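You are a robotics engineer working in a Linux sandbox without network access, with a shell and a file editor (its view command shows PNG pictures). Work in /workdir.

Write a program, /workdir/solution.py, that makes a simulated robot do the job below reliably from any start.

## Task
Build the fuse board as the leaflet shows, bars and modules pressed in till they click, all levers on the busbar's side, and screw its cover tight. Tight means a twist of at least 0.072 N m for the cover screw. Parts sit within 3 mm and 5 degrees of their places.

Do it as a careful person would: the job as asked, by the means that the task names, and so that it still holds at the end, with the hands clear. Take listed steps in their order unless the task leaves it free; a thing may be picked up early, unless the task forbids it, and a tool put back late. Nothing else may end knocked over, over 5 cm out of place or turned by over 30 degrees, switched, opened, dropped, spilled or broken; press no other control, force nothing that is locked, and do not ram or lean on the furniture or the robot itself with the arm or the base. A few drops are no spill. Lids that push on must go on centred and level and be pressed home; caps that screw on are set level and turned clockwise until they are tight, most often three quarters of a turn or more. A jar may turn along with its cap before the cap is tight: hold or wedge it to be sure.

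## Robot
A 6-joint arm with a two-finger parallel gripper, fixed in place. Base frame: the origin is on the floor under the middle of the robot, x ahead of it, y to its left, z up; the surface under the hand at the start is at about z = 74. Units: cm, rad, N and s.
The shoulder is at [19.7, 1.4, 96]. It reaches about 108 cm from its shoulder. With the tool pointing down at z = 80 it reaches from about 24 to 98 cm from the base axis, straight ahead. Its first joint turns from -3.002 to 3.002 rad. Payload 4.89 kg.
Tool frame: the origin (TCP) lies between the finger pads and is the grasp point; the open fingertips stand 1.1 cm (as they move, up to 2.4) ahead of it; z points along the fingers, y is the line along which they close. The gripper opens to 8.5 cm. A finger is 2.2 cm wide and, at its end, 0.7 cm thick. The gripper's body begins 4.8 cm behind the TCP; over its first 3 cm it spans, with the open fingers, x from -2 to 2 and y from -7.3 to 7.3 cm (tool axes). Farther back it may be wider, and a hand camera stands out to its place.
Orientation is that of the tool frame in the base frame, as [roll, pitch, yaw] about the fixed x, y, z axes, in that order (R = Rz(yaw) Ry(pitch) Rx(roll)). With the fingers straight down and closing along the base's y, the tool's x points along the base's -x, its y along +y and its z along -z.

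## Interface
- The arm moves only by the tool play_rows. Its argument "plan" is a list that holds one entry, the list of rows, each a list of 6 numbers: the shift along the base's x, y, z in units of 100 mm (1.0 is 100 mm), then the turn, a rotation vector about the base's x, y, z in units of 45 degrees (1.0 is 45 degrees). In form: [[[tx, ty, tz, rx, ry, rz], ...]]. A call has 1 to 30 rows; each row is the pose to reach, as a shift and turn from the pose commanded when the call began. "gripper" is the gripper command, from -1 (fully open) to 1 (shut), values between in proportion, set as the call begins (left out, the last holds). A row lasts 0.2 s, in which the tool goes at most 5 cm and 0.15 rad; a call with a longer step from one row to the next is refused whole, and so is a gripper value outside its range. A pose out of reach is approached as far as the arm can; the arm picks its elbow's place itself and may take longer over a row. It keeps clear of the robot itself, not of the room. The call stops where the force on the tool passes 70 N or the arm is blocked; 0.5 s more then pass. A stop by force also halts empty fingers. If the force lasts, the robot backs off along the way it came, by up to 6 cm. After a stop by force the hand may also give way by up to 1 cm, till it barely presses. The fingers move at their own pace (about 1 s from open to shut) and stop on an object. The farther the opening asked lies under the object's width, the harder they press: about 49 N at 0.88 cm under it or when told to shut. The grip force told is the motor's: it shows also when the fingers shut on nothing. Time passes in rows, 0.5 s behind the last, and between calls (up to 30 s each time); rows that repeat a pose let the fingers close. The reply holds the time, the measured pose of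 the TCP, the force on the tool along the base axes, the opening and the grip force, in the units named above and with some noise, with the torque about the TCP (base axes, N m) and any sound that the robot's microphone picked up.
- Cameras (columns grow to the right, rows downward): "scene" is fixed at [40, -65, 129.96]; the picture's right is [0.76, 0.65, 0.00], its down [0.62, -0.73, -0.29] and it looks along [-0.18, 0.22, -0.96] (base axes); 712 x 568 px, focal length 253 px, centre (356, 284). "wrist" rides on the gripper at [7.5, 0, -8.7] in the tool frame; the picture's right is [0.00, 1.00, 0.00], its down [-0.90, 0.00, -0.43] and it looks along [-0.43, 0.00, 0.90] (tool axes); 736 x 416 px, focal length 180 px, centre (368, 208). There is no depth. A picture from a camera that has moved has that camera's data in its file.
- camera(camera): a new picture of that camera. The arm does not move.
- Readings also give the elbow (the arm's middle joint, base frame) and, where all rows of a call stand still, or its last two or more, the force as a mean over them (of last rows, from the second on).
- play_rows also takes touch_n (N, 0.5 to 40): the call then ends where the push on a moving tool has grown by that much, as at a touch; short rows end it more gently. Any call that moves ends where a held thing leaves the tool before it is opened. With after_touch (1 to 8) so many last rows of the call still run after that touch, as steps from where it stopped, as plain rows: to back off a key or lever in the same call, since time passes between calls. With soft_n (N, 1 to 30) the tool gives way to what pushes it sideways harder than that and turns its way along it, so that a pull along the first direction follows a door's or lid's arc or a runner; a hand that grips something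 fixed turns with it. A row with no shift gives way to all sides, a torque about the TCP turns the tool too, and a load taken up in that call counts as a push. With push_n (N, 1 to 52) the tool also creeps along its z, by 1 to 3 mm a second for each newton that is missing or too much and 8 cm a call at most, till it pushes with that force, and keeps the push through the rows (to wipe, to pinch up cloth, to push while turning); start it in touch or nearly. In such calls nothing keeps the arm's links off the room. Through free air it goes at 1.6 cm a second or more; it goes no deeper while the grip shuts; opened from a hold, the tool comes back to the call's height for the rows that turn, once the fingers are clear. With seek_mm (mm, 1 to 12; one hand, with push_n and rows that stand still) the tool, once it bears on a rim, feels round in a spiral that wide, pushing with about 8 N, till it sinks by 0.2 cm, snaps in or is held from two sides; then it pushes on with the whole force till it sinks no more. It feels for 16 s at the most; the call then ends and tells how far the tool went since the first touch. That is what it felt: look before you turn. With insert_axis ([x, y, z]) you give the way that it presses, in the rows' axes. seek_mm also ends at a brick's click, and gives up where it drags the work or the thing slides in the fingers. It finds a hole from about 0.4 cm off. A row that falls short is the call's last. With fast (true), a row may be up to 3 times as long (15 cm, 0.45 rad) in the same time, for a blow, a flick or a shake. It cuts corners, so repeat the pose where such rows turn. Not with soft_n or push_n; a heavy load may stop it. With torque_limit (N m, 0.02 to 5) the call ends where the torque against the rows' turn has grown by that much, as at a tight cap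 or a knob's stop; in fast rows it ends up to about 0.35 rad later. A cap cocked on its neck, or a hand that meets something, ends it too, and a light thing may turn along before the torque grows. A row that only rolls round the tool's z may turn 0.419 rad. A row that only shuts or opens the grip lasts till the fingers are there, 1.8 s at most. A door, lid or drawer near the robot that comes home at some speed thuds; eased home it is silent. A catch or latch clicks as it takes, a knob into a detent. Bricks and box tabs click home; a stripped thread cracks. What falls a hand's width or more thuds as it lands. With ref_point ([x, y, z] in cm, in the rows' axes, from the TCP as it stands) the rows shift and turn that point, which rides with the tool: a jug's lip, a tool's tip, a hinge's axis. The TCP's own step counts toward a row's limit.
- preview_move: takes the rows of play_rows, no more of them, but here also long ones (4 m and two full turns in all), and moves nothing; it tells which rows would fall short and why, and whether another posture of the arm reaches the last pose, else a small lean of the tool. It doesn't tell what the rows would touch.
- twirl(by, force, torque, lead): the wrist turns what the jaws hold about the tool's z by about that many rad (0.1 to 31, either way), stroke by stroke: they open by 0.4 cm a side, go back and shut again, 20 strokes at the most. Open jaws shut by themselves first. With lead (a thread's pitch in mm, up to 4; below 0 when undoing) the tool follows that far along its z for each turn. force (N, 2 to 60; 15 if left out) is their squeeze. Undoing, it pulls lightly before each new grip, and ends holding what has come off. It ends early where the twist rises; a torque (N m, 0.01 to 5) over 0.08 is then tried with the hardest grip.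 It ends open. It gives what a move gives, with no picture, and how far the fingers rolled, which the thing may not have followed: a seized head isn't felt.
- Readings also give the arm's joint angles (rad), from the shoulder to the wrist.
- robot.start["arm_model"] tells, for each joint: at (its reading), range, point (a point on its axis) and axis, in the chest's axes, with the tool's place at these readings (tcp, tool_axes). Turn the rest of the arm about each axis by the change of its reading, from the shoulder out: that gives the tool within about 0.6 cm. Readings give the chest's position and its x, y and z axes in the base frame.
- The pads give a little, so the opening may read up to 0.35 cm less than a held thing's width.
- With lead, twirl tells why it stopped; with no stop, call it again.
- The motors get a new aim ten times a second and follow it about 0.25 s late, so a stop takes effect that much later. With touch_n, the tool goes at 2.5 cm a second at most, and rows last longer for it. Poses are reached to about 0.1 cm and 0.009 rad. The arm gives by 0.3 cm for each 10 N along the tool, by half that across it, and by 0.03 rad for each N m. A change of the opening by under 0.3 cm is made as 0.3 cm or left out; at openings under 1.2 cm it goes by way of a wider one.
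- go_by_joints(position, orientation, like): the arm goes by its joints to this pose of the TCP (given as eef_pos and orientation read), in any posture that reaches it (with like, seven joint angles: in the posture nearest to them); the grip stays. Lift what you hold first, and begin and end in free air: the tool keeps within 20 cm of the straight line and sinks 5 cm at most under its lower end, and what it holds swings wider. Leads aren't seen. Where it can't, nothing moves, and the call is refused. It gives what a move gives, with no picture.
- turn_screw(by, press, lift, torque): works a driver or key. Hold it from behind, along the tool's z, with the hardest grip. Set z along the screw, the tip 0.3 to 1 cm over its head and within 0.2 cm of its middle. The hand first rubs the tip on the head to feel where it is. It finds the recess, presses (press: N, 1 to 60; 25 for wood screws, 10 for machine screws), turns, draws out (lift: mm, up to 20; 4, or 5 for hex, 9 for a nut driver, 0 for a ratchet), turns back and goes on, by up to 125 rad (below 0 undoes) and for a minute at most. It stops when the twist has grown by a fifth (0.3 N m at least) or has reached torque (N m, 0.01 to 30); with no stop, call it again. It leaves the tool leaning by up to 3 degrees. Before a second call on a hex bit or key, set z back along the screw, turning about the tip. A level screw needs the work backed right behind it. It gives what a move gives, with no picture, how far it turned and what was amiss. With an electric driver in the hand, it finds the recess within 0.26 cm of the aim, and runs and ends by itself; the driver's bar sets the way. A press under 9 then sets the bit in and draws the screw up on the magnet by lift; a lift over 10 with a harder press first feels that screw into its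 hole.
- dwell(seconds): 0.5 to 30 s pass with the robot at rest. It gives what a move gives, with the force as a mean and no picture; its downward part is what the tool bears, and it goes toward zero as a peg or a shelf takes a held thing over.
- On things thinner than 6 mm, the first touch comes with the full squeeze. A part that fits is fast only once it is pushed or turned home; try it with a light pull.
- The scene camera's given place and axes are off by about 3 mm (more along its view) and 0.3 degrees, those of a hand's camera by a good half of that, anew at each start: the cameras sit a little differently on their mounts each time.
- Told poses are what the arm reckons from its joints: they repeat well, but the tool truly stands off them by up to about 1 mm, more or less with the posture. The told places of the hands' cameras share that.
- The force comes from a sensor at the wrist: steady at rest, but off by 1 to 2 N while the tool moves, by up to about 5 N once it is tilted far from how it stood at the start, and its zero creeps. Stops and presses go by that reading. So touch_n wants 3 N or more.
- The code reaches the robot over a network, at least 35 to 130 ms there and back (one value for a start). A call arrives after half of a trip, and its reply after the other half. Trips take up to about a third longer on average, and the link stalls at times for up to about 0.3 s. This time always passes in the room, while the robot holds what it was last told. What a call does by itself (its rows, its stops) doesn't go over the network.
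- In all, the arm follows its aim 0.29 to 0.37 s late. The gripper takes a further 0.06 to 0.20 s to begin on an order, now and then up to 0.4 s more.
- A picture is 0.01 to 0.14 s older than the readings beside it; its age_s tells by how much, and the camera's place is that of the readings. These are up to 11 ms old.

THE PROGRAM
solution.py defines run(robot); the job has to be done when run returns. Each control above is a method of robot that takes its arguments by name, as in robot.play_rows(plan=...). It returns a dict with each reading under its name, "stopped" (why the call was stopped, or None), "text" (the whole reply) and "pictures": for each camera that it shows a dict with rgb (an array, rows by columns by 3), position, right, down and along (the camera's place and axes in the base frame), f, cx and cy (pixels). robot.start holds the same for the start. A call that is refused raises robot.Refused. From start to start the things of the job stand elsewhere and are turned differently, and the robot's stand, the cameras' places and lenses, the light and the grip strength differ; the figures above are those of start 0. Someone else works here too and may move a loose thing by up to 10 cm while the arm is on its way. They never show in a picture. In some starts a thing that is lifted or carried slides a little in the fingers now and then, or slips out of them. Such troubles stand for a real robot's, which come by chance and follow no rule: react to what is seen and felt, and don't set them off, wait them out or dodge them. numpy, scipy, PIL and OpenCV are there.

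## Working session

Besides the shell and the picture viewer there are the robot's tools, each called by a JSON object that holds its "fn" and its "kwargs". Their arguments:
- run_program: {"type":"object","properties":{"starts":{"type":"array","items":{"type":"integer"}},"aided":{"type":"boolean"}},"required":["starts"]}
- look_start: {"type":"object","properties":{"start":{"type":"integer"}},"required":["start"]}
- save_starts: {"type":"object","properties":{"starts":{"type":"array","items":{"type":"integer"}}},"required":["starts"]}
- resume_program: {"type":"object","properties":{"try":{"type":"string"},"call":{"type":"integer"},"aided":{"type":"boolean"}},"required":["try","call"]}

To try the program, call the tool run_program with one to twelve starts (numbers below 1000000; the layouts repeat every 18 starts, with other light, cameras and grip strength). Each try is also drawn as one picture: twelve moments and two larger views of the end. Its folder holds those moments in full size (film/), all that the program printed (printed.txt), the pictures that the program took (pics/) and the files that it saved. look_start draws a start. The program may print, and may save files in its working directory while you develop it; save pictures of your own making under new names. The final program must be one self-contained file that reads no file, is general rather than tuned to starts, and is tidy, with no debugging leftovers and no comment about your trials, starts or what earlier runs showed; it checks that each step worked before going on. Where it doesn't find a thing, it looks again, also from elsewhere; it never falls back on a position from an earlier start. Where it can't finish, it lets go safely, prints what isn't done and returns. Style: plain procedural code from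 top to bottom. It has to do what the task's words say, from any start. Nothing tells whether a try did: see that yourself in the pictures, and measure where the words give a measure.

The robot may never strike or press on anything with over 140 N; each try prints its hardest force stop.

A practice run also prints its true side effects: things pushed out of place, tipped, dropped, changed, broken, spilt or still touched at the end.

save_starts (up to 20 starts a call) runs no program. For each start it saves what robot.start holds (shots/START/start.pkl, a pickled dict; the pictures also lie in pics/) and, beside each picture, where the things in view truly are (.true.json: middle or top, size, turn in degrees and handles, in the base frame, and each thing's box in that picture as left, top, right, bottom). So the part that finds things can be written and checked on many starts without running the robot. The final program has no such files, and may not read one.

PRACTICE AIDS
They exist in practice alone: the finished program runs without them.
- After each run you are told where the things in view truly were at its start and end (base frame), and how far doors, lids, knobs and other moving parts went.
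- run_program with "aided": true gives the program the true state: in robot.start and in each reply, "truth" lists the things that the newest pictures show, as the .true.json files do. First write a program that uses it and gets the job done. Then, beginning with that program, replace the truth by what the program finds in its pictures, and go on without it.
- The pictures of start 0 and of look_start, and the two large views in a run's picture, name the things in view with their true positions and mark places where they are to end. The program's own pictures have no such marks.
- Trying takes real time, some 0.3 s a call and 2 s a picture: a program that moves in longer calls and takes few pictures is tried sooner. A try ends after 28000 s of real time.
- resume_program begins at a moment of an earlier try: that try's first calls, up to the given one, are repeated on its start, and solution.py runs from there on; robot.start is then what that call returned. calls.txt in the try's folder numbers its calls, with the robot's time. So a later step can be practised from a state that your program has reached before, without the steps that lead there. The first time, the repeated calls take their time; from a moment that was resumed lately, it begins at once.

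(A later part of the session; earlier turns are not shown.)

```bash
cd /workdir && cat src/d_vision.py
```

```text
# ---------------------------------------------------------------- seeing

HUES = [(24, 28, 39, 43), (8, 13, 25, 29), (-30, -15, 8, 13), (39, 44, 75, 90), (75, 95, 150, 170), (190, 205, 240, 260)]
WOOD_TINT = np.float32([1.21, 1.0, 0.74])
ON_BENCH = np.eye(6)[[0, 1, 5]]


def ramp(values, zero, one):
    return np.clip((values - zero) / (one - zero), 0, 1)


def rays(view, u, v):
    """The directions in which a view's pixels look."""
    ahead = np.stack(np.broadcast_arrays((u - view.centre[0]) / view.f, (v - view.centre[1]) / view.f, 1.0), -1)
    return ahead @ eye_of(view)[:3, :3].T


def eye_of(view):
    return view.told @ world.mount[view.camera]


def project(view, points):
    seen = apply(inverse(eye_of(view)), points)
    return view.f * seen[..., :2] / np.maximum(seen[..., 2:], 0.01) + view.centre


def sample(image, pixels, how=cv2.INTER_LINEAR):
    pixels = np.float32(pixels).reshape(len(pixels), -1, 2)
    return cv2.remap(image, pixels, None, how)


def note_tint(view):
    """Notes the colour of the bench's wood in a view: it is the warmest of the colours that fill much of the picture."""
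    pixels = view.rgb[(view.weight > 0.2 * view.weight.max()) & (view.rgb.min(2) > 20) & (view.rgb.max(2) < 245)]
    if len(pixels) > 0.02 * view.weight.size and len(world.tints[view.camera]) < 12:
        warmth = np.log(pixels[:, 0] / pixels[:, 2])
        usual = np.percentile(warmth, 92)
        for _ in range(3):
            wood = abs(warmth - usual) < 0.12
            usual = np.median(warmth[wood])
        world.tints[view.camera].append(np.median(pixels[wood] / pixels[wood, 1:2], 0))


def balance(view):
    """Gains that take the camera's colour cast out."""
    return WOOD_TINT / np.median(world.tints[view.camera] or [WOOD_TINT], 0)


def shades_of(view):
    """How much each pixel looks like each of the colours. In a glare, orange takes on the hue of wood."""
    rgb = view.rgb * (1 + (balance(view) - 1) * ramp(view.rgb[..., 1:2], 255, 235))
    hue, strength, _ = cv2.split(cv2.cvtColor(rgb, cv2.COLOR_RGB2HSV))
    hue[hue > 300] -= 360
    coloured = ramp(strength + 0.07 * (abs(hue - 30) > 20), 0.2, 0.33)
    shades = [coloured * ramp(hue, a, b) * ramp(hue, d, c) for a, b, c, d in HUES]
    glare = ramp(view.rgb[..., 0], 244, 252)
    shades[ORANGE] = np.maximum(shades[ORANGE], glare * shades[WOOD] * ramp(cv2.blur(glare * shades[WOOD], (41, 41)), 0.4, 0.2))
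    wood, warmth = shades[WOOD] * ramp(strength, 0.56, 0.48), rgb[..., 0] - rgb[..., 2]

    def against_wood(image, width):
        usual = (image * wood * view.weight).sum() / ((wood * view.weight).sum() + 1e-6) + 0.01
        return image * (cv2.blur(wood, (width, width)) + 0.01) / (cv2.blur(image * wood, (width, width)) + 0.01 * usual)

    light = against_wood(rgb.mean(2), 61)
    pale = (1 - coloured) * ramp(light, 0.55, 0.9)
    dark = np.maximum((1 - coloured) * ramp(light, 1.05, 0.75), ramp(light, 0.55, 0.35) * ramp(strength, 0.55, 0.38))
    steel = ramp(against_wood(warmth, 21), 0.85, 0.5) * ramp(against_wood(strength, 21), 0.97, 0.8)
    dull = steel * ramp(cv2.erode(against_wood(rgb.mean(2), 21), None), 1.08, 0.95)
    brass = ramp(hue, 28, 34) * ramp(hue, 65, 55) * ramp(strength, 0.4, 0.52)
    hole = ramp(light / (cv2.erode(light, cv2.circle(np.zeros((9, 9), np.uint8), (4, 4), 4, 1)) + 0.01), 0.95, 0.7)
    off_hue = np.maximum(32 - hue, hue - 32 - 20 * glare * ramp(strength, 0.56, 0.48))
    not_wood = 1 - ramp(strength, 0.17, 0.27) * ramp(off_hue, 14, 9) * ramp(np.maximum(light, strength), 0.28, 0.38)
    shades += [pale, dark, steel, dull, brass, hole, np.maximum(1 - coloured, dark), not_wood, shades[WOOD] * ramp(warmth, 0, 150)]
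    return [np.uint8(255 * shade) for shade in shades]


def view_of(camera, picture):
    """A picture with its camera's pose, its colours, and a weight for each pixel by how sharply it sees from above."""
    told = pose(np.column_stack([picture["right"], picture["down"], picture["along"]]), picture["position"])
    robot = np.vstack([moved(arm.at, hand(arm.opening)), arm_outline(arm.at) if camera == "scene" else NO_BOXES])
    view = Record(camera=camera, tool=arm.aim, told=told, f=picture["f"], centre=np.array([picture["cx"], picture["cy"]]) - 0.5,
                           rgb=cv2.GaussianBlur(np.float32(picture["rgb"]), (0, 0), 0.6),
                           robot=robot[np.linalg.norm(robot[:, :3] - told[:3, 3], axis=1) > 2.5])
    rows, columns = view.rgb.shape[:2]
    ways = rays(view, np.arange(1.5, columns, 4), np.arange(1.5, rows, 4)[:, None])
    free = np.isinf(first_hit(told[:3, 3], ways.reshape(-1, 3), np.vstack([view.robot, moved(arm.at, arm.load)]))[0]).reshape(ways.shape[:2])
    steep = np.maximum(-ways[..., 2], 0) / np.linalg.norm(ways, axis=2)
    weight = free * steep ** 6 * (view.f / max(told[2, 3] - world.bench, 20)) ** 2 / 30
    view.weight = cv2.resize(np.float32(weight), (columns, rows))
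    note_tint(view)
    view.shades = shades_of(view)
    return view


def plan_view(views, colour, corner, size, grain):
    """A map of one colour in the level plane through the corner, blended from the views."""
    total, weights = np.zeros(size[::-1], np.float32), 1e-4
    for view in views:
        lens = np.array([[view.f, 0, view.centre[0]], [0, view.f, view.centre[1]], [0, 0, 1]])
        warp = lens @ (inverse(eye_of(view)) @ pose(grain * AXES, corner))[:3, [0, 1, 3]]
        shade, weight = (cv2.warpPerspective(image, warp, size, flags=cv2.WARP_INVERSE_MAP | cv2.INTER_LINEAR)
                         for image in (view.shades[colour], view.weight))
        total += shade * weight
        weights += weight
    return total / weights / 255


def footprints(shapes, low, size, grain):
    """A map from the corner low on, with 1 under each set of points."""
    marks = np.zeros(size[::-1], np.uint8)
    for points in shapes:
        cv2.fillConvexPoly(marks, cv2.convexHull(np.int32(np.round((points[:, :2] - low) / grain))), 1)
    return marks


def pattern(kind, rest):
    """The thing seen from above: points with their colours, in groups; the last group rings it and should differ."""
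    boxes, step = moved(rest, kind.boxes), kind.grain / 2
    ring = max(3, round(0.42 / step) * (kind is SCREW))
    line_up = np.arange(-kind.radius - (ring + 3) * step, kind.radius + (ring + 3) * step, step)
    starts = np.stack(np.broadcast_arrays(line_up, line_up[:, None], 50.0), -1) + apply(rest, kind.middle)
    drop, index = first_hit(starts.reshape(-1, 3), np.tile(-UP, (starts.size // 3, 1)), boxes)
    empty = (np.isinf(drop) | (kind.colours[index] == WOOD)).reshape(starts.shape[:2])
    away, nearest = distance_transform_edt(empty, return_indices=True)
    colours = kind.colours[index].reshape(empty.shape)[tuple(nearest)]
    starts[..., 2] -= drop.reshape(empty.shape)[tuple(nearest)]
    groups = []
    for colour in np.unique(kind.colours):
        depth = distance_transform_edt(~empty & (colours == colour))
        if depth.max() > 1:
            groups.append(depth >= min(np.percentile(depth[depth > 0], 75), 2))
    colours[empty & np.isin(colours, (BRASS, STEEL, DULL, DARK))] = NOT_WOOD if kind is SCREW else PLAIN
    groups = [np.c_[starts[group], colours[group]] for group in groups + [(away >= ring) & (away <= ring + 1)]]
    return [group[np.unique(np.int32(np.arange(40) * 0.618 % 1 * len(group)))] for group in groups]


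def agreement(kind, means):
    """One score from the mean shade of each group of a pattern. A screw is told from an edge by the bare wood all round it."""
    return np.prod([mean + 0.03 for mean in means[:-1]], 0) ** (1 / (len(means) - 1)) * (1 - means[-1]) ** (4 if kind is SCREW else 1)


def search(kind, rest, views, low, high, count, others):
    """The poses between two corners of the bench where the thing's pattern suits the views best."""
    grain, groups, maps = kind.grain, pattern(kind, rest), {}
    edge = int(kind.radius / grain) + 6
    columns, rows = np.int32((high - low) / grain)
    for group in groups:
        group[:, 2] = np.round(group[:, 2] / grain) * grain
        for height, colour in set(map(tuple, group[:, 2:])) - set(maps):
            maps[height, colour] = plan_view(views, int(colour), np.r_[low - edge * grain, world.bench + height],
                                             (columns + 2 * edge, rows + 2 * edge), grain)
    free = cv2.dilate(footprints([world.outline], low, (columns, rows), grain), None, iterations=int((kind is not SCREW) / grain))
    free &= ~footprints(corners_of(others[others[:, 2] < world.bench + 8]), low, (columns, rows), grain)
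    found = []
    for half_turn in (0, 180):
        best, best_yaw = np.zeros((2, rows, columns), np.float32)
        for yaw in range(half_turn, half_turn + 180, 5):
            means = []
            for group in groups:
                cells = np.int32(np.round(apply(spin(2, yaw), group[:, :3]) / grain)) + edge
                total = np.zeros_like(best)
                for (i, j, _), key in zip(cells, group[:, 2:]):
                    total += maps[tuple(key)][j:j + rows, i:i + columns]
                means.append(total / len(group))
            score = agreement(kind, means) * free
            best_yaw[score > best] = yaw
            best = np.maximum(best, score)
        for j, i in np.argwhere((best >= cv2.dilate(best, np.ones((9, 9)))) & (best > 0.15)):
            found.append((best[j, i], shift(*(low + grain * np.array([i, j])), world.bench) @ spin(2, best_yaw[j, i]) @ rest))
    return [T for _, T in sorted(found, key=lambda f: -f[0])[:count]]


def in_sight(view, points, boxes):
    """Which points lie in the picture, hidden neither by the robot nor by the boxes."""
    eye, pixels = eye_of(view)[:3, 3], project(view, points)
    seen = ((pixels > 6) & (pixels < 2 * view.centre - 6)).all(1)
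    if seen.any():
        ways, middle = eye - points[seen], points[seen].mean(0)
        share = np.clip((boxes[:, :3] - middle) @ (eye - middle) / np.sum((eye - middle) ** 2), 0, 1)
        aside = np.linalg.norm(boxes[:, :3] - middle - share[:, None] * (eye - middle), axis=1)
        near = aside < np.linalg.norm(boxes[:, 3:6], axis=1) + np.linalg.norm(points[seen] - middle, axis=1).max()
        seen[seen] = first_hit(points[seen], ways, np.vstack([view.robot, boxes[near]]), -0.025)[0] > 1
    return seen


def edge_profiles(kind, T, views, others, reach):
    """For each edge point in sight, the contrast across the edge in quarter pixels,
    and how fast the point moves that way with a twist of the thing and with one of the camera."""
    points, ways, middle = apply(T, kind.points), kind.ways @ T[:3, :3].T, apply(T, kind.middle)
    steps, boxes = np.arange(-reach - 0.5, reach + 0.6, 0.25), np.vstack([moved(T, kind.boxes), others])
    contrasts, rates = [np.zeros((0, len(steps) - 4))], [np.zeros((0, 12))]
    for view in views:
        along, eye = project(view, points + 0.01 * ways) - project(view, points), eye_of(view)
        seen = in_sight(view, points, boxes) & (np.linalg.norm(along, axis=1) > 0.016)
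        if not seen.any():
            continue
        at, along = points[seen], along[seen] / np.linalg.norm(along[seen], axis=1)[:, None]
        pixels, across = project(view, at), along[:, ::-1] * (-1, 1)
        strip = sum(sample(view.rgb, (pixels + k * along)[:, None] + across[:, None] * steps[:, None], cv2.INTER_CUBIC) for k in (-1, 0, 1))
        contrasts.append(np.linalg.norm(strip[:, 4:] - strip[:, :-4], axis=2) / (strip.mean((1, 2)) + 60)[:, None])
        rate = np.stack([((project(view, at + 0.001 * way) - pixels) * across).sum(1) / 0.001 for way in AXES], 1)
        rates.append(np.c_[rate, np.cross(at - middle, rate), -rate @ eye[:3, :3], np.cross(rate, at - eye[:3, 3]) @ eye[:3, :3]])
    return np.vstack(contrasts), np.vstack(rates)


def nearest_edges(contrast, reach):
    """How many pixels off the likeliest edge lies in each profile, and how clear it is."""
    steps = np.linspace(-reach, reach, contrast.shape[1])[1:-1]
    peaks = (contrast[:, 1:-1] >= contrast[:, :-2]) & (contrast[:, 1:-1] > contrast[:, 2:])
    peak = (peaks * np.sqrt(contrast[:, 1:-1]) * np.exp(-0.5 * (steps / (0.6 * reach)) ** 2)).argmax(1)
    before, top, after = (contrast[np.arange(len(peak)), peak + k] for k in range(3))
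    return steps[peak] + 0.125 * (before - after) / np.minimum(before - 2 * top + after, -1e-4), peaks.any(1) * ramp(top, 0.03, 0.2)


def robust_solution(A, miss, weight, scale, doubt):
    """Least squares that gives way to outliers; doubt is how far each unknown may be expected to be off."""
    x = np.zeros(A.shape[1])
    for width in (3, 2, 1, 1, 1):
        trust = weight ** 2 / (1 + ((miss - A @ x) / (width * scale)) ** 2) / (4 * scale) ** 2
        x = np.linalg.solve(A.T @ (A * trust[:, None]) + np.diag(1 / doubt ** 2), A.T @ (trust * miss))
    return x


def twisted(T, twist, about=np.zeros(3)):
    return pose(rotation_matrix(twist[3:]), about + twist[:3]) @ pose(place=-about) @ T


def align(kind, T, views, others, slack, freedom=ON_BENCH):
    """Tries all small moves of a pose, up to slack in each of three ways, and takes the one that meets the most edges."""
    sizes = np.where(freedom[:, 3:].any(1), slack / kind.radius * 1.5, slack)
    twists = (np.indices((11, 11, 11)).reshape(3, -1).T / 5 - 1) * sizes @ freedom
    contrast, rates = edge_profiles(kind, T, views, others, 20)
    if not len(contrast):
        return T
    keep = slice(None, None, 1 + len(contrast) // 1000)
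    blur = 4 * np.clip(0.12 * slack * np.median(np.linalg.norm(rates[:, :3], axis=1)), 0.3, 2)
    ridges = gaussian_filter1d(np.sqrt(np.minimum(contrast[keep], 0.5)), blur, axis=1)
    cells = np.clip(np.int32(4 * (rates[keep, :6] @ twists.T + 20) + 0.5), 0, ridges.shape[1] - 1)
    return twisted(T, twists[np.take_along_axis(ridges, cells, 1).sum(0).argmax()], apply(T, kind.middle))


def fit(kind, T, views, others=NO_BOXES, freedom=ON_BENCH, reaches=(2.5, 1.5, 1.5), mount=False):
    """Moves a pose, by the twists allowed, till the thing's edges lie on those in the views. Also gives the share that do."""
    doubt = np.r_[np.where(freedom[:, 3:].any(1), 0.1, 0.5), [0.2] * 3, [0.004] * 3]
    for reach in reaches:
        contrast, rates = edge_profiles(kind, T, views, others, reach)
        miss, weight = nearest_edges(contrast, reach)
        A = np.c_[rates[:, :6] @ freedom.T, rates[:, 6:] * mount]
        x = robust_solution(A, miss, weight, 0.15 * reach, doubt)
        T = twisted(T, x[:-6] @ freedom, apply(T, kind.middle))
        world.mount["wrist"] = world.mount["wrist"] @ twisted(np.eye(4), x[-6:])
    return T, (np.sqrt(weight) * (abs(miss - A @ x) < 0.6)).sum() / (len(miss) + 5)


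def repeats(kind, T):
    """Whether the thing, seen from above, has a row of like edges along its length."""
    return abs(T[2, 0]) < 0.5 if kind is BUSBAR else kind in (EARTH_BAR, NEUTRAL_BAR) and T[2, 2] > 0.5


def best_along(kind, T, view, others):
    """Of the fits along a bar's length, gives the one whose blocks, as flat colours, explain the view best."""
    reach = 4.5 if kind is BUSBAR else 3.0
    margin = (reach + 0.3, 0.1, 0.1)
    window = project(view, corners_of(solids([kind.points.min(0) - margin, kind.points.max(0) + margin], T))[0])
    rows, columns = np.nonzero(footprints([window], 0, view.weight.shape[::-1], 1) & (view.weight > 0))
    rows, columns = rows[::1 + len(rows) // 2500], columns[::1 + len(rows) // 2500]
    red, green, blue = np.log(view.rgb[rows, columns].T + 15)

    def explained(S):
        far, index = first_hit(eye_of(view)[:3, 3], rays(view, columns, rows), moved(S, kind.boxes))
        labels = np.where(np.isinf(far), 0, index + 1)
        return sum((np.bincount(labels, tone) ** 2 / np.maximum(np.bincount(labels), 1)).sum() for tone in (red - green, blue - green, green / 3))

    return max((fit(kind, T @ shift(x), [view], others)[0] for x in np.arange(-reach, reach + 0.1, 0.3)), key=explained)


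def right_way_up(T, views, others):
    """A cable entry's pose, or the same upside down, whichever has its two pale spots where the views show them: nearer to its top."""
    angles = np.arange(0, 2 * np.pi, 0.3)
    rim, ways = (np.stack([np.cos(a), 0 * a, np.sin(a)], 1) for a in (angles, angles + np.pi / 2))
    spots = Record(points=np.vstack([0.75 * rim + (x, y, 1.9) for x in (-1, 1) for y in (-0.69, 0.69)]), ways=np.tile(ways, (4, 1)),
                   boxes=ENTRY.boxes, middle=ENTRY.middle)
    return max((T, T @ shift(z=3.4) @ spin(1, 180)), key=lambda S: edge_profiles(spots, S, views, others, 1)[0].max(1).sum())


def register(kind, starts, views, others, slack):
    """The best fit within about slack of any of these poses, and the share of its edges that the views bear out."""
    return max((fit(kind, S, views, others) for T in starts for S in (T, align(kind, T, views, others, slack))), key=lambda f: f[1])


def screw_in(view, place, others):
    """The pose of a screw that lies near a place, from its outline against the wood; None if no outline there is a screw's.
    Unlike a smear of paint, a screw has a dull shank."""
    low, grain, fits = place[:2] - 3.6, 0.04, []
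    steel, dull = (plan_view([view], colour, np.r_[low, world.bench + 0.33], (180, 180), grain) for colour in (STEEL, DULL))
    for yaw in range(0, 360, 4):
        x, y = np.moveaxis((np.indices((61, 61)).T - 30) * grain @ spin(2, yaw)[:2, :2], -1, 0)
        off = np.minimum(0.36 * (np.hypot((x - 0.5) / 0.34, y / 0.42) - 1), np.maximum(abs(x + 0.2) - 0.56, abs(y) - 0.23))
        inside = ramp(off, 0.04, -0.04)
        inside, shank, ring = (part / part.sum() for part in (inside, inside * (x < 0.1), (1 - inside) * ramp(off, 0.24, 0.16)))
        scores = cv2.filter2D(steel, -1, inside - ring / 2) + cv2.filter2D(dull, -1, (shank - ring) / 2)
        _, score, _, cell = cv2.minMaxLoc(scores[30:-30, 30:-30])
        fits.append((score, low + grain * np.add(cell, 30), yaw))
    for score, middle, yaw in sorted(fits, key=lambda f: -f[0]):
        clear = np.isinf(first_hit(np.r_[middle, world.bench], UP[None], others[others[:, 2] < world.bench + 8], 0.5)[0][0])
        if score > 0.88 and clear and cv2.pointPolygonTest(world.outline, tuple(middle), False) > 0:
            return shift(*middle, world.bench) @ spin(2, yaw) @ shift(-world.screw_shift) @ SCREW.rests[0]
    return None


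def likeness(kind, T, views, others=NO_BOXES):
    """How well the colours in the views bear out that the thing is at T."""
    groups = pattern(kind, pose(T[:3, :3]))
    members = np.concatenate([[k] * len(group) for k, group in enumerate(groups)]).astype(int)
    points, colours = np.vstack(groups)[:, :3] + T[:3, 3], np.int32(np.vstack(groups)[:, 3])
    shade, weights = np.zeros((2, len(points)))
    for view in views:
        pixels = project(view, points)
        weight = sample(view.weight, pixels)[:, 0] * in_sight(view, points + 0.05 * UP, np.vstack([moved(T, kind.boxes), others]))
        for colour in set(colours):
            shade += (colours == colour) * weight * sample(view.shades[colour], pixels)[:, 0] / 255
        weights += weight
    shade, weights = (np.bincount(members, values, len(groups)) for values in (shade, weights))
    return agreement(kind, shade / (weights + 1e-6))
```

```bash
cd /workdir && cat src/e_world.py
```

```text
# ---------------------------------------------------------------- finding things

MAP_CORNER, MAP_SIZE = (-20, -100), (120, 200)
STOCK = [(CASE, 1), (COVER, 1), (LEAFLET, 1), (DRIVER, 1), (MAIN_SWITCH, 1), (LEAKAGE_SWITCH, 1), (EARTH_BAR, 1), (NEUTRAL_BAR, 1),
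         (GREEN_BREAKER, 2), (BLUE_BREAKER, 2), (ORANGE_BREAKER, 2), (BUSBAR, 1), (BLANK, 1), (ENTRY, 2), (SCREW_STAND, 1), (SCREW, 2)]


def obstacles(*but):
    """The room that the things on the bench take, but for those named."""
    return np.vstack([NO_BOXES] + [moved(t.pose, t.kind.bulk) for t in world.things if t not in (arm.held, *world.gone, *but)])


def free_level():
    """The height over which there is nothing but the leaflet."""
    boxes = obstacles(*[t for t in world.things if t.kind is LEAFLET])
    return max([world.bench + world.headroom, *(boxes[:, 2] + extent(boxes)[:, 2] + 1.5)])


def middle_of(thing):
    return apply(thing.pose, thing.kind.middle)


def astray(thing):
    """Whether a thing lies otherwise than in one of its rests on the bench."""
    return not any((abs(raised(thing.pose, -world.bench) - rest)[2] < (0.01, 0.01, 0.01, 0.1)).all() for rest in thing.kind.rests)


def look(camera="wrist"):
    world.view = view_of(camera, arm.robot.camera(camera=camera)["pictures"][camera])
    return world.view


def vantage(place, away, lean, side, roll):
    """The tool pose whose camera is so far from the place, leaning from over it to a side counted from the robot's."""
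    return (pose(place=place) @ spin(2, heading(arm.base - place) + side) @ spin(1, lean) @ spin(2, roll - side)
            @ tool_down((0, 0, 0), 0) @ shift(*(-CAMERA - (0, 0, away))))


def look_from(choices):
    """A view from the first of these tool poses that is free; None if there is none."""
    boxes, outline = obstacles(), grasping_outline()
    for T in choices:
        high = hover(T)
        if reachable(T) and reachable(high) and gap(np.vstack([moved(T, outline), moved(high, outline), arm_outline(T)]), boxes) > 1.5:
            travel(T)
            return look()
    return None


def look_at(place, away, rolls=(0, 60, -60, 120, -120)):
    """A view of a place from as straight above as may be; after a trouble, from a little aside."""
    side, least = (world.dice.uniform(-90, 90), 9) if world.whim else (0, 0)
    return look_from(vantage(place, away + more, lean, side * (lean == least), roll)
                     for lean in (least, 12, 24, 36) for more in (0, 5) for roll in rolls)


def bench_outline(views):
    """The rectangle of the bench's size with the most wood just inside its front and side edges, and the least just outside them."""
    length, depth, half, fits = 120, 70, 130, []
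    wood = np.sqrt(plan_view(views, WARMTH, np.r_[arm.base[:2] - half, world.bench], (2 * half, 2 * half), 1.0))
    for yaw in np.arange(-100, 100, 0.5):
        frame = spin(2, yaw) @ shift(15, -half)
        turned = cv2.warpAffine(wood, (shift(half, half) @ frame)[:2, [0, 1, 3]], (100, 2 * half), flags=cv2.WARP_INVERSE_MAP | cv2.INTER_LINEAR)
        front, side = (cv2.boxFilter(cv2.Sobel(turned, -1, *way, ksize=5), -1, size, anchor=(0, 0), normalize=False)
                       for way, size in (((1, 0), (1, length)), ((0, 1), (30, 1))))
        score = (front + side)[:-length] - side[length:]
        y, x = np.unravel_index(score.argmax(), score.shape)
        fits.append((score.max(), pose(place=arm.base) @ frame @ shift(x, y)))
    corners = apply(max(fits, key=lambda f: f[0])[1], [(0, 0, 0), (depth, 0, 0), (depth, length, 0), (0, length, 0)])
    return np.float32(corners[:, :2])


def bench_bounds(margin):
    """Two corners that span the bench, as far as the arm reaches, and a margin."""
    return np.maximum(world.outline.min(0), arm.base[:2] - 108) - margin, np.minimum(world.outline.max(0), arm.base[:2] + 108) + margin


def sweep(radius, away=34):
    """Looks down on the bench from places along an arc about the robot."""
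    places = [np.r_[arm.base[:2] + radius * spin(2, a)[:2, 0], world.bench] for a in np.arange(-90, 90, np.degrees(away * 0.62 / radius))]
    places = [p for p in places if cv2.pointPolygonTest(world.outline, tuple(p[:2]), True) > -6]
    if places and np.linalg.norm(places[-1] - arm.at[:3, 3]) < np.linalg.norm(places[0] - arm.at[:3, 3]):
        places.reverse()
    earlier = len(world.tints["wrist"])
    world.views += filter(None, [look_at(place, away) for place in places])
    for view in world.views if earlier < 12 else []:
        view.shades = shades_of(view)


def find(kind, views, low, high, others, count=1):
    """Up to so many poses at which the views show a thing of this kind, each with its score, the best first."""
    rated, found = [], []
    for rest in kind.rests:
        for T in search(kind, rest, views, low, high, 4 + 3 * count, others):
            sharpest = sorted(views, key=lambda v: -sample(v.weight, project(v, apply(T, [kind.middle])))[0, 0])[:12 if kind is LEAFLET else 4]
            T, share = register(kind, [T], sharpest, others, 2.5 * kind.grain)
            if repeats(kind, T) and share > 0.25:
                T, share = fit(kind, best_along(kind, T, sharpest[0], others), sharpest, others, reaches=[1.5])
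            if kind is ENTRY and T[2, 2] < 0.5:
                T = right_way_up(T, sharpest, others)
            rated.append((share * likeness(kind, T, views, others), T))
    for score, T in sorted(rated, key=lambda r: -r[0]):
        if len(found) < count and score > 0.05 and gap(moved(T, kind.bulk), others) > (0 if kind is SCREW else -0.3):
            found.append((score, T))
            others = np.vstack([others, moved(T, kind.bulk)])
    return found


def leaflet_by_edges(case):
    """In shade the leaflet has the colour of the wood. Seeks its edges all over the bench behind the case, and gives a list as find does."""
    frame = pose(place=case.pose[:3, 3]) @ spin(2, heading(world.outline[1] - world.outline[0]))
    starts = [frame @ shift(x, y) @ spin(2, turn - 90) @ LEAFLET.rests[0] for x in range(20, 40, 3) for y in range(-16, 17, 4) for turn in (-12, 0, 12)]
    T, share = register(LEAFLET, starts, world.views, obstacles(), 2.5)
    return [(share, T)] * bool(share > 0.27)


def take_stock(stock):
    """Adds the things of these kinds that the survey's views show."""
    for kind, count in stock:
        found = [(score, T) for score, T in find(kind, world.views, *bench_bounds(3), obstacles(), count) if score > 0.15 or kind.radius < 15]
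        if kind is LEAFLET and not found and world.things:
            found = leaflet_by_edges(world.things[0])
        world.things += [Record(kind=kind, pose=T, score=score) for score, T in found]


def calibrate(case):
    """Finds how the hand's camera sits on its mount, and the bench's height, from views of the case all round."""
    place = middle_of(case)
    views = [look_from(vantage(place, 24 + more, lean, side, roll + turn) for more in (0, 6) for turn in (0, 25, -25))
             for lean, side, roll in ((0, 0, 0), (30, 0, 80), (28, -90, 140), (28, 90, -80), (15, 0, -140))]
    views = [view for view in views if view]
    found = find(CASE, views, place[:2] - 14, place[:2] + 14, NO_BOXES) if len(views) > 1 else []
    if not found:
        raise Trouble("the case was not seen well enough")
    T, reaches = align(CASE, found[0][1], views, NO_BOXES, 0.5), (4, 3, 2, 1.5, 1.5, 1.5)
    T, _ = fit(CASE, T, views, freedom=np.eye(6)[[0, 1, 2, 5]], reaches=reaches, mount=True)
    if abs(T[2, 3] - world.bench) > 0.3:
        world.bench = T[2, 3]
    T[2, 3] = world.bench
    case.pose, _ = fit(CASE, T, views, reaches=reaches[2:], mount=True)


def survey():
    """Looks the bench over, and lists what is on it."""
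    del world.views[2:]
    for radius in (56, 42, 68):
        world.outline = bench_outline(world.views)
        sweep(radius)
        world.things = []
        take_stock(STOCK[:3])
        if {CASE, LEAFLET} <= {thing.kind for thing in world.things}:
            break
    else:
        raise Trouble("the case and the leaflet were not found")
    world.case = world.things[0]
    calibrate(world.case)
    sweep(82)
    world.outline = bench_outline(world.views)
    world.things = [world.case]
    take_stock(STOCK[1:])
    if not any(thing.kind is LEAFLET for thing in world.things):
        raise Trouble("the leaflet was not found")
    world.headroom, world.smears = 12.0, plan_view(world.views, STEEL, np.r_[arm.base[:2] + MAP_CORNER, world.bench], MAP_SIZE, 1.0)
    for thing in world.things:
        doubtful = thing.kind is SCREW or thing.kind.grasps and thing.score < 0.3
        if doubtful and not confirm(thing, thing.pose) and not seek(thing, world.views):
            forget(thing)
    for kind, count in STOCK:
        missing = count - sum(thing.kind is kind for thing in world.things) if kind.grasps else 0
        world.things += filter(seek_everywhere, [Record(kind=kind, pose=UPRIGHT) for _ in range(missing)])
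    world.views = []


def refit(thing, view):
    """Corrects a thing's pose from one view. Returns whether it is still where it was thought to be.
    Long, thin things keep their place lengthwise."""
    kind, known = thing.kind, thing.pose
    if kind is SCREW:
        return sample(view.shades[STEEL], project(view, apply(known, np.outer([-1.1, -0.8, -0.5, -0.2, 0], UP)))).mean() > 100
    T, share = register(kind, [known], [view], np.vstack([obstacles(thing), moved(arm.at, arm.load)]), 0.5)
    if share > 0.36:
        thing.pose = T @ shift(*(inverse(T) @ known)[:3, 3] * (repeats(kind, T), False, kind is DRIVER))
    return share > 0.36 and np.linalg.norm(middle_of(thing) - apply(known, kind.middle)) < 0.6


def refit_case(views):
    """Corrects the case's pose from views of it. Returns whether they bore it out.
    Many of its edges would still fit after a push, so it is also sought anew by its colours."""
    case, others = world.case, obstacles(world.case)
    found = find(case.kind, views, case.pose[:2, 3] - 12, case.pose[:2, 3] + 12, NO_BOXES)
    T, share = register(case.kind, [case.pose] + [T for _, T in found], views, others, 1.0)
    if share > 0.3:
        case.pose = T
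    return share > 0.3


def confirm(thing, T):
    """Looks closely at where a thing is thought to rest. Returns whether it does."""
    kind, place = thing.kind, apply(T, thing.kind.middle)
    view, least = look_at(place, 15 + kind.radius), 0.15 if kind in (CASE, EARTH_BAR, NEUTRAL_BAR, DRIVER) else 0.33
    if view and kind is SCREW:
        T = screw_in(view, place, obstacles(thing))
    else:
        found = find(kind, [view], place[:2] - 3, place[:2] + 3, obstacles(thing)) if view else []
        T = found[0][1] if found and found[0][0] > least else None
    if T is not None:
        thing.pose = T
    return T is not None


def seek(thing, views, place=np.zeros(3), around_it=300):
    """Looks closely at the likeliest spots that the views show for a thing, till it is found."""
    low, high = np.clip([place[:2] - around_it, place[:2] + around_it], *bench_bounds(3))
    count = 8 if thing.kind is SCREW and around_it > 30 else 4
    return (low < high - 2).all() and any(confirm(thing, T) for _, T in find(thing.kind, views, low, high, obstacles(thing), count))


def seek_nearby(thing):
    place = np.r_[middle_of(thing)[:2], world.bench]
    views = list(filter(None, [look_at(place, 32, rolls) for rolls in ((-70, -30, 0), (70, 30, 0))]))
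    mark_gone(views, place)
    return seek(thing, views, place, 16)


def seek_everywhere(thing):
    for away, radii in ((34, (56, 82)), (24, (48, 62, 76, 90))):
        world.views = [look("scene")]
        for radius in radii:
            sweep(radius, away)
        if seek(thing, world.views):
            return True
    return False


def locate(thing):
    """Makes sure of a thing's pose by a close look. If it isn't there, looks around it, then all over the bench."""
    if thing is world.case:
        view = look_at(thing.pose[:3, 3], 32)
        found = view and refit_case([view]) or seek_nearby(thing) or seek_everywhere(thing)
    else:
        found = not astray(thing) and thing not in world.gone and confirm(thing, thing.pose) or find_again(thing)
    if not found:
        raise Trouble(f"the {thing.kind.name} was not found")


def forget(thing):
    world.things, world.gone = ([t for t in things if t is not thing] for things in (world.things, world.gone))


def mark_gone(views, place):
    """Notes the loose things near a place that the views show to have left their spots."""
    for thing in world.things:
        kind, others = thing.kind, obstacles(thing)
        if kind.grasps and kind is not SCREW and thing is not arm.held and np.linalg.norm(middle_of(thing) - place) < 18 + kind.radius:
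            clear = [view for view in views if in_sight(view, apply(thing.pose, kind.points), others).mean() > 0.75]
            if clear and fit(kind, thing.pose, clear, others)[1] < (0.12 if kind is DRIVER else 0.22):
                world.gone.append(thing)


def find_the_gone():
    """Finds anew the things that have left their spots."""
    for _ in world.things:
        if world.gone:
            find_again(world.gone[0])


def thing_of(kind):
    """The loose thing of a kind to take next: one that lies astray, else the nearest. If none is known, looks for one."""
    if not any(thing.kind is kind for thing in world.things):
        locate(Record(kind=kind, pose=raised(world.case.pose, 10)))
    return min((t for t in world.things if t.kind is kind), key=lambda t: (not astray(t), np.linalg.norm(middle_of(t) - arm.base)))
```

```bash
cd /workdir && cat src/ee_stray.py
```

```text
# ---------------------------------------------------------------- finding things that have fallen

QUARTER_TURNS = Rotation.create_group("O").as_matrix()
SIGHT_LINES = np.array([unit(v) for v in np.indices((8, 8, 8)).reshape(3, -1).T - 3.5 if abs(v).max() > 3])
LOOKS_LIKE = {PALE: [PLAIN], STEEL: [PLAIN, STEEL], DULL: [PLAIN, STEEL], BRASS: [BRASS, WOOD, YELLOW, PLAIN], ORANGE: [ORANGE, RED]}
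TONES = np.float32([[1, 0, 0.33], [-1, -1, 0.33], [0, 1, 0.33]])


def skin_of(kind, count=120):
    """Points on a thing's faces and on its edges, and how much each counts when the thing is seen along each of the sight lines."""
    rounded, dice = kind in (SCREW, DRIVER), world.dice
    boxes = kind.bulk if rounded else kind.boxes[kind.boxes[:, 3:6].min(1) > 0.05]
    areas = np.repeat(boxes[:, 3:6].prod(1, keepdims=True) / boxes[:, 3:6], 2)
    faces = dice.choice(len(areas), 30 * count, p=areas / areas.sum())
    normals = AXES[faces // 2 % 3] * (faces % 2 * 2 - 1)[:, None]
    points = boxes[faces // 6, :3] + boxes[faces // 6, 3:6] * np.where(normals, normals, dice.uniform(-1, 1, normals.shape))
    bare = ~(abs((points + 0.01 * normals)[:, None] - boxes[:, :3]) < boxes[:, 3:6]).all(2).any(1)
    apart = np.linalg.norm(np.maximum(abs(points[:, None] - kind.boxes[:, :3]) - kind.boxes[:, 3:6] - 0.01, 0), axis=2)
    colours = kind.colours[::-1][apart[:, ::-1].argmin(1)]
    chance = bare / np.sqrt(np.bincount(colours)[colours])
    on, along = dice.choice(len(points), count, False, chance / chance.sum()), dice.permutation(len(kind.points))[:count]
    points, normals = np.vstack([points[on], kind.points[along]]), normals[on]
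    shown = np.array([np.isinf(first_hit(points, np.tile(sight, (len(points), 1)), boxes, -0.03)[0]) for sight in SIGHT_LINES])
    if rounded:
        shown[:, count:] = True
        points[:, :2] *= abs(points[:, :2]).max(1, keepdims=True) / np.linalg.norm(points[:, :2], axis=1, keepdims=True)
    counts = shown * np.c_[np.maximum(SIGHT_LINES @ normals.T, 0) * 4, np.full((len(SIGHT_LINES), len(along)), count / len(along) / (1 + rounded))]
    return Record(kind=kind, points=np.float32(points - kind.middle), colours=colours[on], axes=kind.ways[along].argmax(1), counts=np.float32(counts / count))


def depth_in(view, others):
    """For each pixel, how far off the bench and the known things are, and whether it is the bare bench that should show."""
    rows, columns = view.weight.shape
    eye, ways = eye_of(view)[:3, 3], rays(view, np.arange(0.5, columns, 2), np.arange(0.5, rows, 2)[:, None])
    depth, low = (eye[2] - world.bench) / np.maximum(-ways[..., 2], 0.01), arm.base[:2] - 150
    bare = sample(cv2.erode(footprints([world.outline], low, (300, 300), 1.0), None), (eye + depth[..., None] * ways)[..., :2] - low)
    for box in np.vstack([others, view.robot]):
        corners = apply(inverse(eye_of(view)), corners_of(box[None])[0])
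        if corners[:, 2].max() > 1:
            pixels = (view.f * corners[:, :2] / np.maximum(corners[:, 2:], 0.5) + view.centre) / 2
            (left, top), (right, bottom) = np.int32(np.clip([pixels.min(0), pixels.max(0) + 2], 0, depth.shape[::-1]))
            part = np.s_[top:bottom, left:right]
            far = first_hit(eye, ways[part].reshape(-1, 3), box[None])[0].reshape(depth[part].shape)
            depth[part] = np.minimum(depth[part], far)
            bare[part] &= np.isinf(far)
    depth, bare = (cv2.resize(image, (columns, rows), interpolation=cv2.INTER_NEAREST) for image in (np.float32(depth), cv2.erode(bare, None)))
    return np.pad(np.where(view.weight > 0, depth, -np.inf)[1:-1, 1:-1], 1, constant_values=-np.inf), bare


def edges_in(tones):
    """The strength of the edges in a picture, for each of eight directions."""
    across, down = (cv2.Sobel(tones, -1, *way) / 8 for way in ((1, 0), (0, 1)))
    xx, yy, xy = ((a * b).sum(2) for a, b in ((across, across), (down, down), (across, down)))
    strength, slant = np.sqrt(xx + yy), np.arctan2(2 * xy, xx - yy) / 2 + np.pi / 2
    return [strength * ramp(np.cos(2 * (slant - k * np.pi / 8)), 0.5, 0.85) for k in range(8)]


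def clues_in(view, others, before=None):
    """What a view shows that isn't one of the known things, as areas and as edges. On the bare bench that is all but wood;
    elsewhere it is what has changed since an earlier view of the case, where a soft shadow counts for little."""
    depth, bare = depth_in(view, others)
    tones = np.log(cv2.GaussianBlur(view.rgb, (0, 0), 0.6) + 12) @ TONES
    news, edges = np.where(bare, view.shades[NOT_WOOD] / np.float32(255), bool(before)), edges_in(tones)
    if before:
        lens = np.array([[view.f, 0, view.centre[0]], [0, view.f, view.centre[1]], [0, 0, 1]])
        now, then = (lens @ (inverse(eye_of(v)) @ raised(T, 5))[:3, [0, 1, 3]] for v, T in ((view, world.case.pose), (before, before.case)))
        old = cv2.warpPerspective(before.rgb, now @ np.linalg.inv(then), bare.shape[::-1], borderMode=cv2.BORDER_REPLICATE)
        old = np.log(cv2.GaussianBlur(old * np.median((view.rgb + 1) / (old + 1)), (0, 0), 0.6) + 12) @ TONES
        more, less = tones - cv2.dilate(old, None), cv2.erode(old, None) - tones
        edges = [edge - cv2.dilate(known, None) for edge, known in zip(edges, edges_in(old))]
        change = np.maximum.reduce([ramp(np.maximum(more, less)[..., :2].max(2), 0.05, 0.2), ramp(more[..., 2], 0.03, 0.15), ramp(less[..., 2], 0.08, 0.8)])
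        news = news * change
    near = cv2.dilate(news, None, iterations=2) if not before else 1
    return Record(view=view, depth=depth, news=news, edges=[near * ramp(edge, 0.008, 0.04) for edge in edges])


def pixels_of(view, seen):
    """Row and column of points given in the camera's frame; those outside the picture go to its rim."""
    rows, columns = view.weight.shape
    scale = np.float32(view.f) / np.maximum(seen[..., 2], 1)
    return (np.clip(np.int32(seen[..., 1] * scale + np.float32(view.centre[1] + 0.5)), 0, rows - 1),
            np.clip(np.int32(seen[..., 0] * scale + np.float32(view.centre[0] + 0.5)), 0, columns - 1))


def cast_votes(clue, skin, blur):
    """Sets out how much each pixel speaks for a face of each colour, and for an edge in each direction."""
    clue.votes = np.zeros((UNSEEN + 8, *clue.news.shape), np.float32)
    for colour in set(skin.colours):
        shades = [clue.view.shades[c] for c in LOOKS_LIKE.get(colour, [colour])]
        unnoticed = 0.4 if colour in (PALE, PLAIN) else 0.8 if skin.kind is DRIVER else 0.2
        clue.votes[colour] = (0.15 + 0.85 * np.max(shades, 0) / 255) * (unnoticed + (1 - unnoticed) * clue.news) - 0.5
    for k, edge in enumerate(clue.edges):
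        clue.votes[UNSEEN + k] = 2.5 * np.minimum(cv2.GaussianBlur(edge, (0, 0), blur) * (1 + 0.4 * blur), 1) - 0.5


def merit(skin, turns, places, clues, filled):
    """For many poses of a thing at once, how much of its faces and edges the views bear out,
    less what would stick in known things, and less if nothing is under it."""
    turns, places = np.float32(turns), np.float32(places)
    points = skin.points @ turns.transpose(0, 2, 1) + places[:, None]
    cells = np.clip(np.int32((points - filled.low) / filled.grain), 0, np.int32(filled.cells.shape) - 1)
    inside, borne = (filled.cells[cells[..., 0], cells[..., 1], np.maximum(cells[..., 2] - down, 0)] for down in (0, 3))
    total = -6.0 * inside.mean(1) - 0.12 * ~borne.any(1)
    for clue in clues:
        eye = np.float32(eye_of(clue.view))
        turns = rolled(skin.kind, turns, places - eye[:3, 3])
        middle, axes = (places - eye[:3, 3]) @ eye[:3, :3], eye[:3, :3].T @ turns
        seen = skin.points @ axes.transpose(0, 2, 1) + middle[:, None]
        ways = axes[:, :2] - middle[:, :2, None] / middle[:, 2:, None] * axes[:, 2:]
        slants = UNSEEN + np.int32(np.arctan2(ways[:, 1], ways[:, 0]) / np.pi * 8 + 8.5) % 8
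        layers = np.hstack([np.tile(skin.colours, (len(turns), 1)), slants[:, skin.axes]])
        at, counts = pixels_of(clue.view, seen), skin.counts[(((eye[:3, 3] - places)[:, None] @ turns)[:, 0] @ SIGHT_LINES.T).argmax(1)]
        total += (counts * (seen[..., 2] < clue.depth[at] + 0.2) * clue.votes[(layers, *at)]).sum(1) / len(clues)
    return total


def filled_cells(others, low, high, grain=0.2):
    """A grid between two corners that tells where the bench and the known things are."""
    cells = np.zeros(np.int32((high - low) / grain), bool)
    cells[:, :, :int((world.bench - low[2]) / grain)] = True
    for box, reach in zip(others, extent(others)):
        first, last = np.clip(np.int32((box[:3] + [-reach, reach + grain] - low) / grain), 0, cells.shape)
        spots = np.moveaxis(np.indices(last - first), 0, -1) * grain + low + (first + 0.5) * grain
        cells[first[0]:last[0], first[1]:last[1], first[2]:last[2]] |= (abs((spots - box[:3]) @ box[6:].reshape(3, 3)) < box[3:6] - 0.1).all(3)
    return Record(cells=cells, low=np.float32(low), grain=grain)


def likely_places(kind, clues, low, high, count):
    """Places between two corners, drawn by how clearly the views agree that something new is there."""
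    places, total, seen_by = world.dice.uniform(low, high, (200000, 3)), 0, 1.0
    for clue in clues:
        seen = apply(inverse(eye_of(clue.view)), places)
        at = pixels_of(clue.view, seen)
        open_to_view = (seen[:, 2] > 1) & (seen[:, 2] < clue.depth[at])
        news = cv2.GaussianBlur(clue.news, (0, 0), min(0.25 * kind.radius, 1.2) * clue.view.f / 25)
        total, seen_by = total + open_to_view * (np.log(0.05 + news[at]) + 3), seen_by + open_to_view
    chance = np.exp(5 * total / seen_by)
    return places[world.dice.choice(len(places), count, p=chance / chance.sum())]


def rolled(kind, turns, sights=-UP):
    """The turns, those of a round thing rolled about its axis so that its y lies across the lines of sight."""
    if kind not in (SCREW, DRIVER):
        return turns
    y = np.cross(turns[..., 2], sights + 1e-4).astype(turns.dtype)
    y /= np.linalg.norm(y, axis=-1, keepdims=True)
    return np.stack([np.cross(y, turns[..., 2]), y, turns[..., 2]], -1)


def any_pose(kind, guess, clues, low, high, others):
    """The pose between two corners, turned any way, that suits the clues best, and its score.
    Many poses are bettered by ever smaller random steps; some start from straight under the guess."""
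    dice, skin, views = world.dice, skin_of(kind), [clue.view for clue in clues]
    filled = filled_cells(others, low - (kind.radius, kind.radius, 0.6), high + kind.radius)
    turns, places = Rotation.random(8000, random_state=dice).as_matrix(), likely_places(kind, clues, low, high, 8000)
    turns[:2000], places[:2000, :2] = guess[:3, :3], apply(guess, kind.middle)[:2] + dice.normal(0, 0.7, (2000, 2))
    places[:2000, 2] = dice.uniform(low[2], high[2], 2000)
    for count, rounds, size, blur in ((8000, 2, 1.0, 5), (2500, 8, 0.8, 4), (700, 25, 0.5, 3), (250, 50, 0.3, 2), (80, 60, 0.15, 1)):
        for clue in clues:
            cast_votes(clue, skin, blur)
        turns = rolled(kind, turns)
        scores = merit(skin, turns, places, clues, filled)
        best = np.argsort(-scores)[:count]
        turns, places, scores = turns[best], places[best], scores[best]
        if count < 1000:
            turns[-72:], places[-72:], scores[-72:] = np.tile(turns[0] @ QUARTER_TURNS, (3, 1, 1)), places[0], -np.inf
        for _ in range(rounds):
            steps = dice.normal(0, size, (count, 6)) * dice.random((count, 1)) * (dice.random((count, 6)) < 0.6)
            new_turns = rolled(kind, turns @ rotation_matrix(steps[:, 3:] * min(0.7, 4 / kind.radius)))
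            new_places = np.clip(places + 0.3 * min(kind.radius, 6) * (turns @ steps[:, :3, None])[..., 0], low, high)
            new_scores = merit(skin, new_turns, new_places, clues, filled)
            better = new_scores > scores
            turns[better], places[better], scores[better] = new_turns[better], new_places[better], new_scores[better]
    rated, tried = [], []
    for k in np.argsort(-scores):
        T = pose(turns[k], places[k]) @ pose(place=-kind.middle)
        if len(tried) < 8 and all(degrees_between(T, S) > 5 or distance(T, S) > 0.4 for S in tried):
            tried.append(T)
            T, share = (T, 0.5) if kind in (SCREW, DRIVER) else fit(kind, T, views, others, np.eye(6), (3.5, 2.5, 1.5, 1.5))
            rated.append((merit(skin, T[None, :3, :3], apply(T, [kind.middle]), clues, filled)[0], share, T))
    score, share, T = max(rated, key=lambda r: r[0] + r[1])
    return right_way_up(T, views, others) if kind is ENTRY else T, score * share


def views_round(place, away=30):
    """Views of a place from four sides."""
    views = [look_from(vantage(place, away + more, lean, side, roll + turn) @ shift(away / 10)
                       for lean in (20, 10) for more in (0, 5) for turn in (0, 40, -40))
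             for side, roll in ((45, 45), (-135, 45), (135, -45), (-45, -45))]
    return [view for view in views if view]


def picture_case():
    """Keeps views of the case as it is now, to tell later what has fallen into it."""
    set_opening(FULL_OPENING)
    views = views_round(world.case.pose[:3, 3])
    if not refit_case(views):
        locate(world.case)
        views = views_round(world.case.pose[:3, 3])
    for view in views:
        view.case = world.case.pose
    world.album = views


def is_twin(kind, T, views):
    """Whether the views show a module at T with the lever of another kind of the same shape."""
    points = apply(T, [(x, -0.96, 7.4) for x in (-0.4, 0, 0.4)])
    for twins in ({MAIN_SWITCH: RED, LEAKAGE_SWITCH: YELLOW}, {ORANGE_BREAKER: ORANGE, BLUE_BREAKER: BLUE, GREEN_BREAKER: GREEN}):
        if kind in twins:
            shades = {k: sum(sample(view.shades[colour], project(view, points)).mean() for view in views) for k, colour in twins.items()}
            return max(shades.values()) > shades[kind] + 80
    return False


def take_as_found(thing, T):
    """Notes that a thing lies at T, more exactly where that is one of its rests. It is not believed where the fingers have twice
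    found nothing, nor is a screw on the open bench, unless it stands on its head or a close look bears it out."""
    kind, place = thing.kind, apply(T, thing.kind.middle)
    rests = [rest for rest in kind.rests if abs(place[2] - world.bench - apply(rest, kind.middle)[2]) < 0.5]
    if any(kind is SCREW or np.allclose(abs(T[2, :3]), abs(rest[2, :3]), atol=0.14) for rest in rests) and confirm(thing, T):
        return True
    if kind is SCREW and T[2, 2] > -0.9 and gap(moved(T, kind.bulk), obstacles(thing)) > 0.6:
        return False
    if sum(np.linalg.norm(place - miss) < 0.5 * kind.radius for miss in world.misses) > 1:
        return False
    thing.pose = T
    return True


def seek_any_pose(thing, clues, low, high, least):
    """Looks for a thing, however it lies, between two corners of the bench. Returns whether it was found.
    The screwdriver is too long to show whole in most views, so a doubtful spot is looked at anew."""
    kind, others = thing.kind, obstacles(thing)
    for _ in range(4):
        T, score = any_pose(kind, thing.pose, clues, np.r_[low, world.bench], np.r_[high, world.bench + 12], others)
        if kind is DRIVER and 0.03 < score < 0.2:
            place = apply(T, kind.middle)
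            closer = [clues_in(view, obstacles(thing)) for view in views_round(place, 32)] or clues
            again = any_pose(kind, T, closer, np.r_[place[:2] - 8, world.bench], np.r_[place[:2] + 8, world.bench + 12], others)
            T, score = again if again[1] > score else (T, score)
        if score <= least:
            break
        if not is_twin(kind, T, [clue.view for clue in clues]) and take_as_found(thing, T):
            return True
        others = np.vstack([others, moved(T, kind.bulk)])
    return False


def seek_in_case(thing, least=0.13):
    """Takes the kept views of the case once more, and looks for the thing in what has changed."""
    case = world.case
    set_opening(FULL_OPENING)
    for _ in range(2):
        known = case.pose
        pairs = [(look_from([known @ inverse(before.case) @ before.tool]), before) for before in world.album]
        pairs = [pair for pair in pairs if pair[0]]
        if not refit_case([view for view, _ in pairs]):
            confirm(case, known) or seek_nearby(case)
        if distance(known, case.pose) < 0.3 and degrees_between(known, case.pose) < 1:
            break
    clues = [clues_in(view, obstacles(thing), before) for view, before in pairs]
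    return bool(clues) and seek_any_pose(thing, clues, case.pose[:2, 3] - 22, case.pose[:2, 3] + 22, least)


def seek_on_bench(thing, place, least=0.13):
    """Looks from all sides for a thing that lies near a place in any way."""
    views = views_round(np.r_[place[:2], world.bench])
    mark_gone(views, np.r_[place[:2], world.bench])
    clues = [clues_in(view, obstacles(thing)) for view in views]
    return bool(clues) and seek_any_pose(thing, clues, place[:2] - 16, place[:2] + 16, least)


def seek_odd_spots(thing):
    """Looks closely at the spots where the last views of the whole bench show something that is not known."""
    clues, (low, high) = [clues_in(view, obstacles(thing)) for view in world.views[1:]], bench_bounds(0)
    places = likely_places(thing.kind, clues, np.r_[low, world.bench], np.r_[high, world.bench + 4], 400)
    for _ in range(4):
        if len(places):
            near = np.linalg.norm(places - places[:, None], axis=2) < 6
            place = places[near[near.sum(1).argmax()]].mean(0)
            if seek_on_bench(thing, place):
                return True
            places = places[np.linalg.norm(places - place, axis=1) > 14]
    return False


def find_again(thing):
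    """Looks ever more widely for a thing that is not where it was. It stays off the list of things if it isn't found.
    From above, an odd pose may pass for a rest; so where one is likely, the thing is first looked at from all sides."""
    forget(thing)
    place = middle_of(thing)
    by_case = (abs(apply(inverse(world.case.pose), place)[:2]) < (20, 17)).all()
    odd = thing.kind is not SCREW and (world.whim > 0.8 or astray(thing) and place[2] < world.bench + 5)
    found = (by_case and seek_in_case(thing) or odd and seek_on_bench(thing, place) or seek_nearby(thing)
             or not odd and seek_on_bench(thing, place) or not by_case and seek_in_case(thing)
             or seek_everywhere(thing) or seek_odd_spots(thing) or seek_in_case(thing, 0.05))
    world.things, world.views, world.misses = world.things + [thing] * bool(found), [], world.misses * bool(found)
    return found
```

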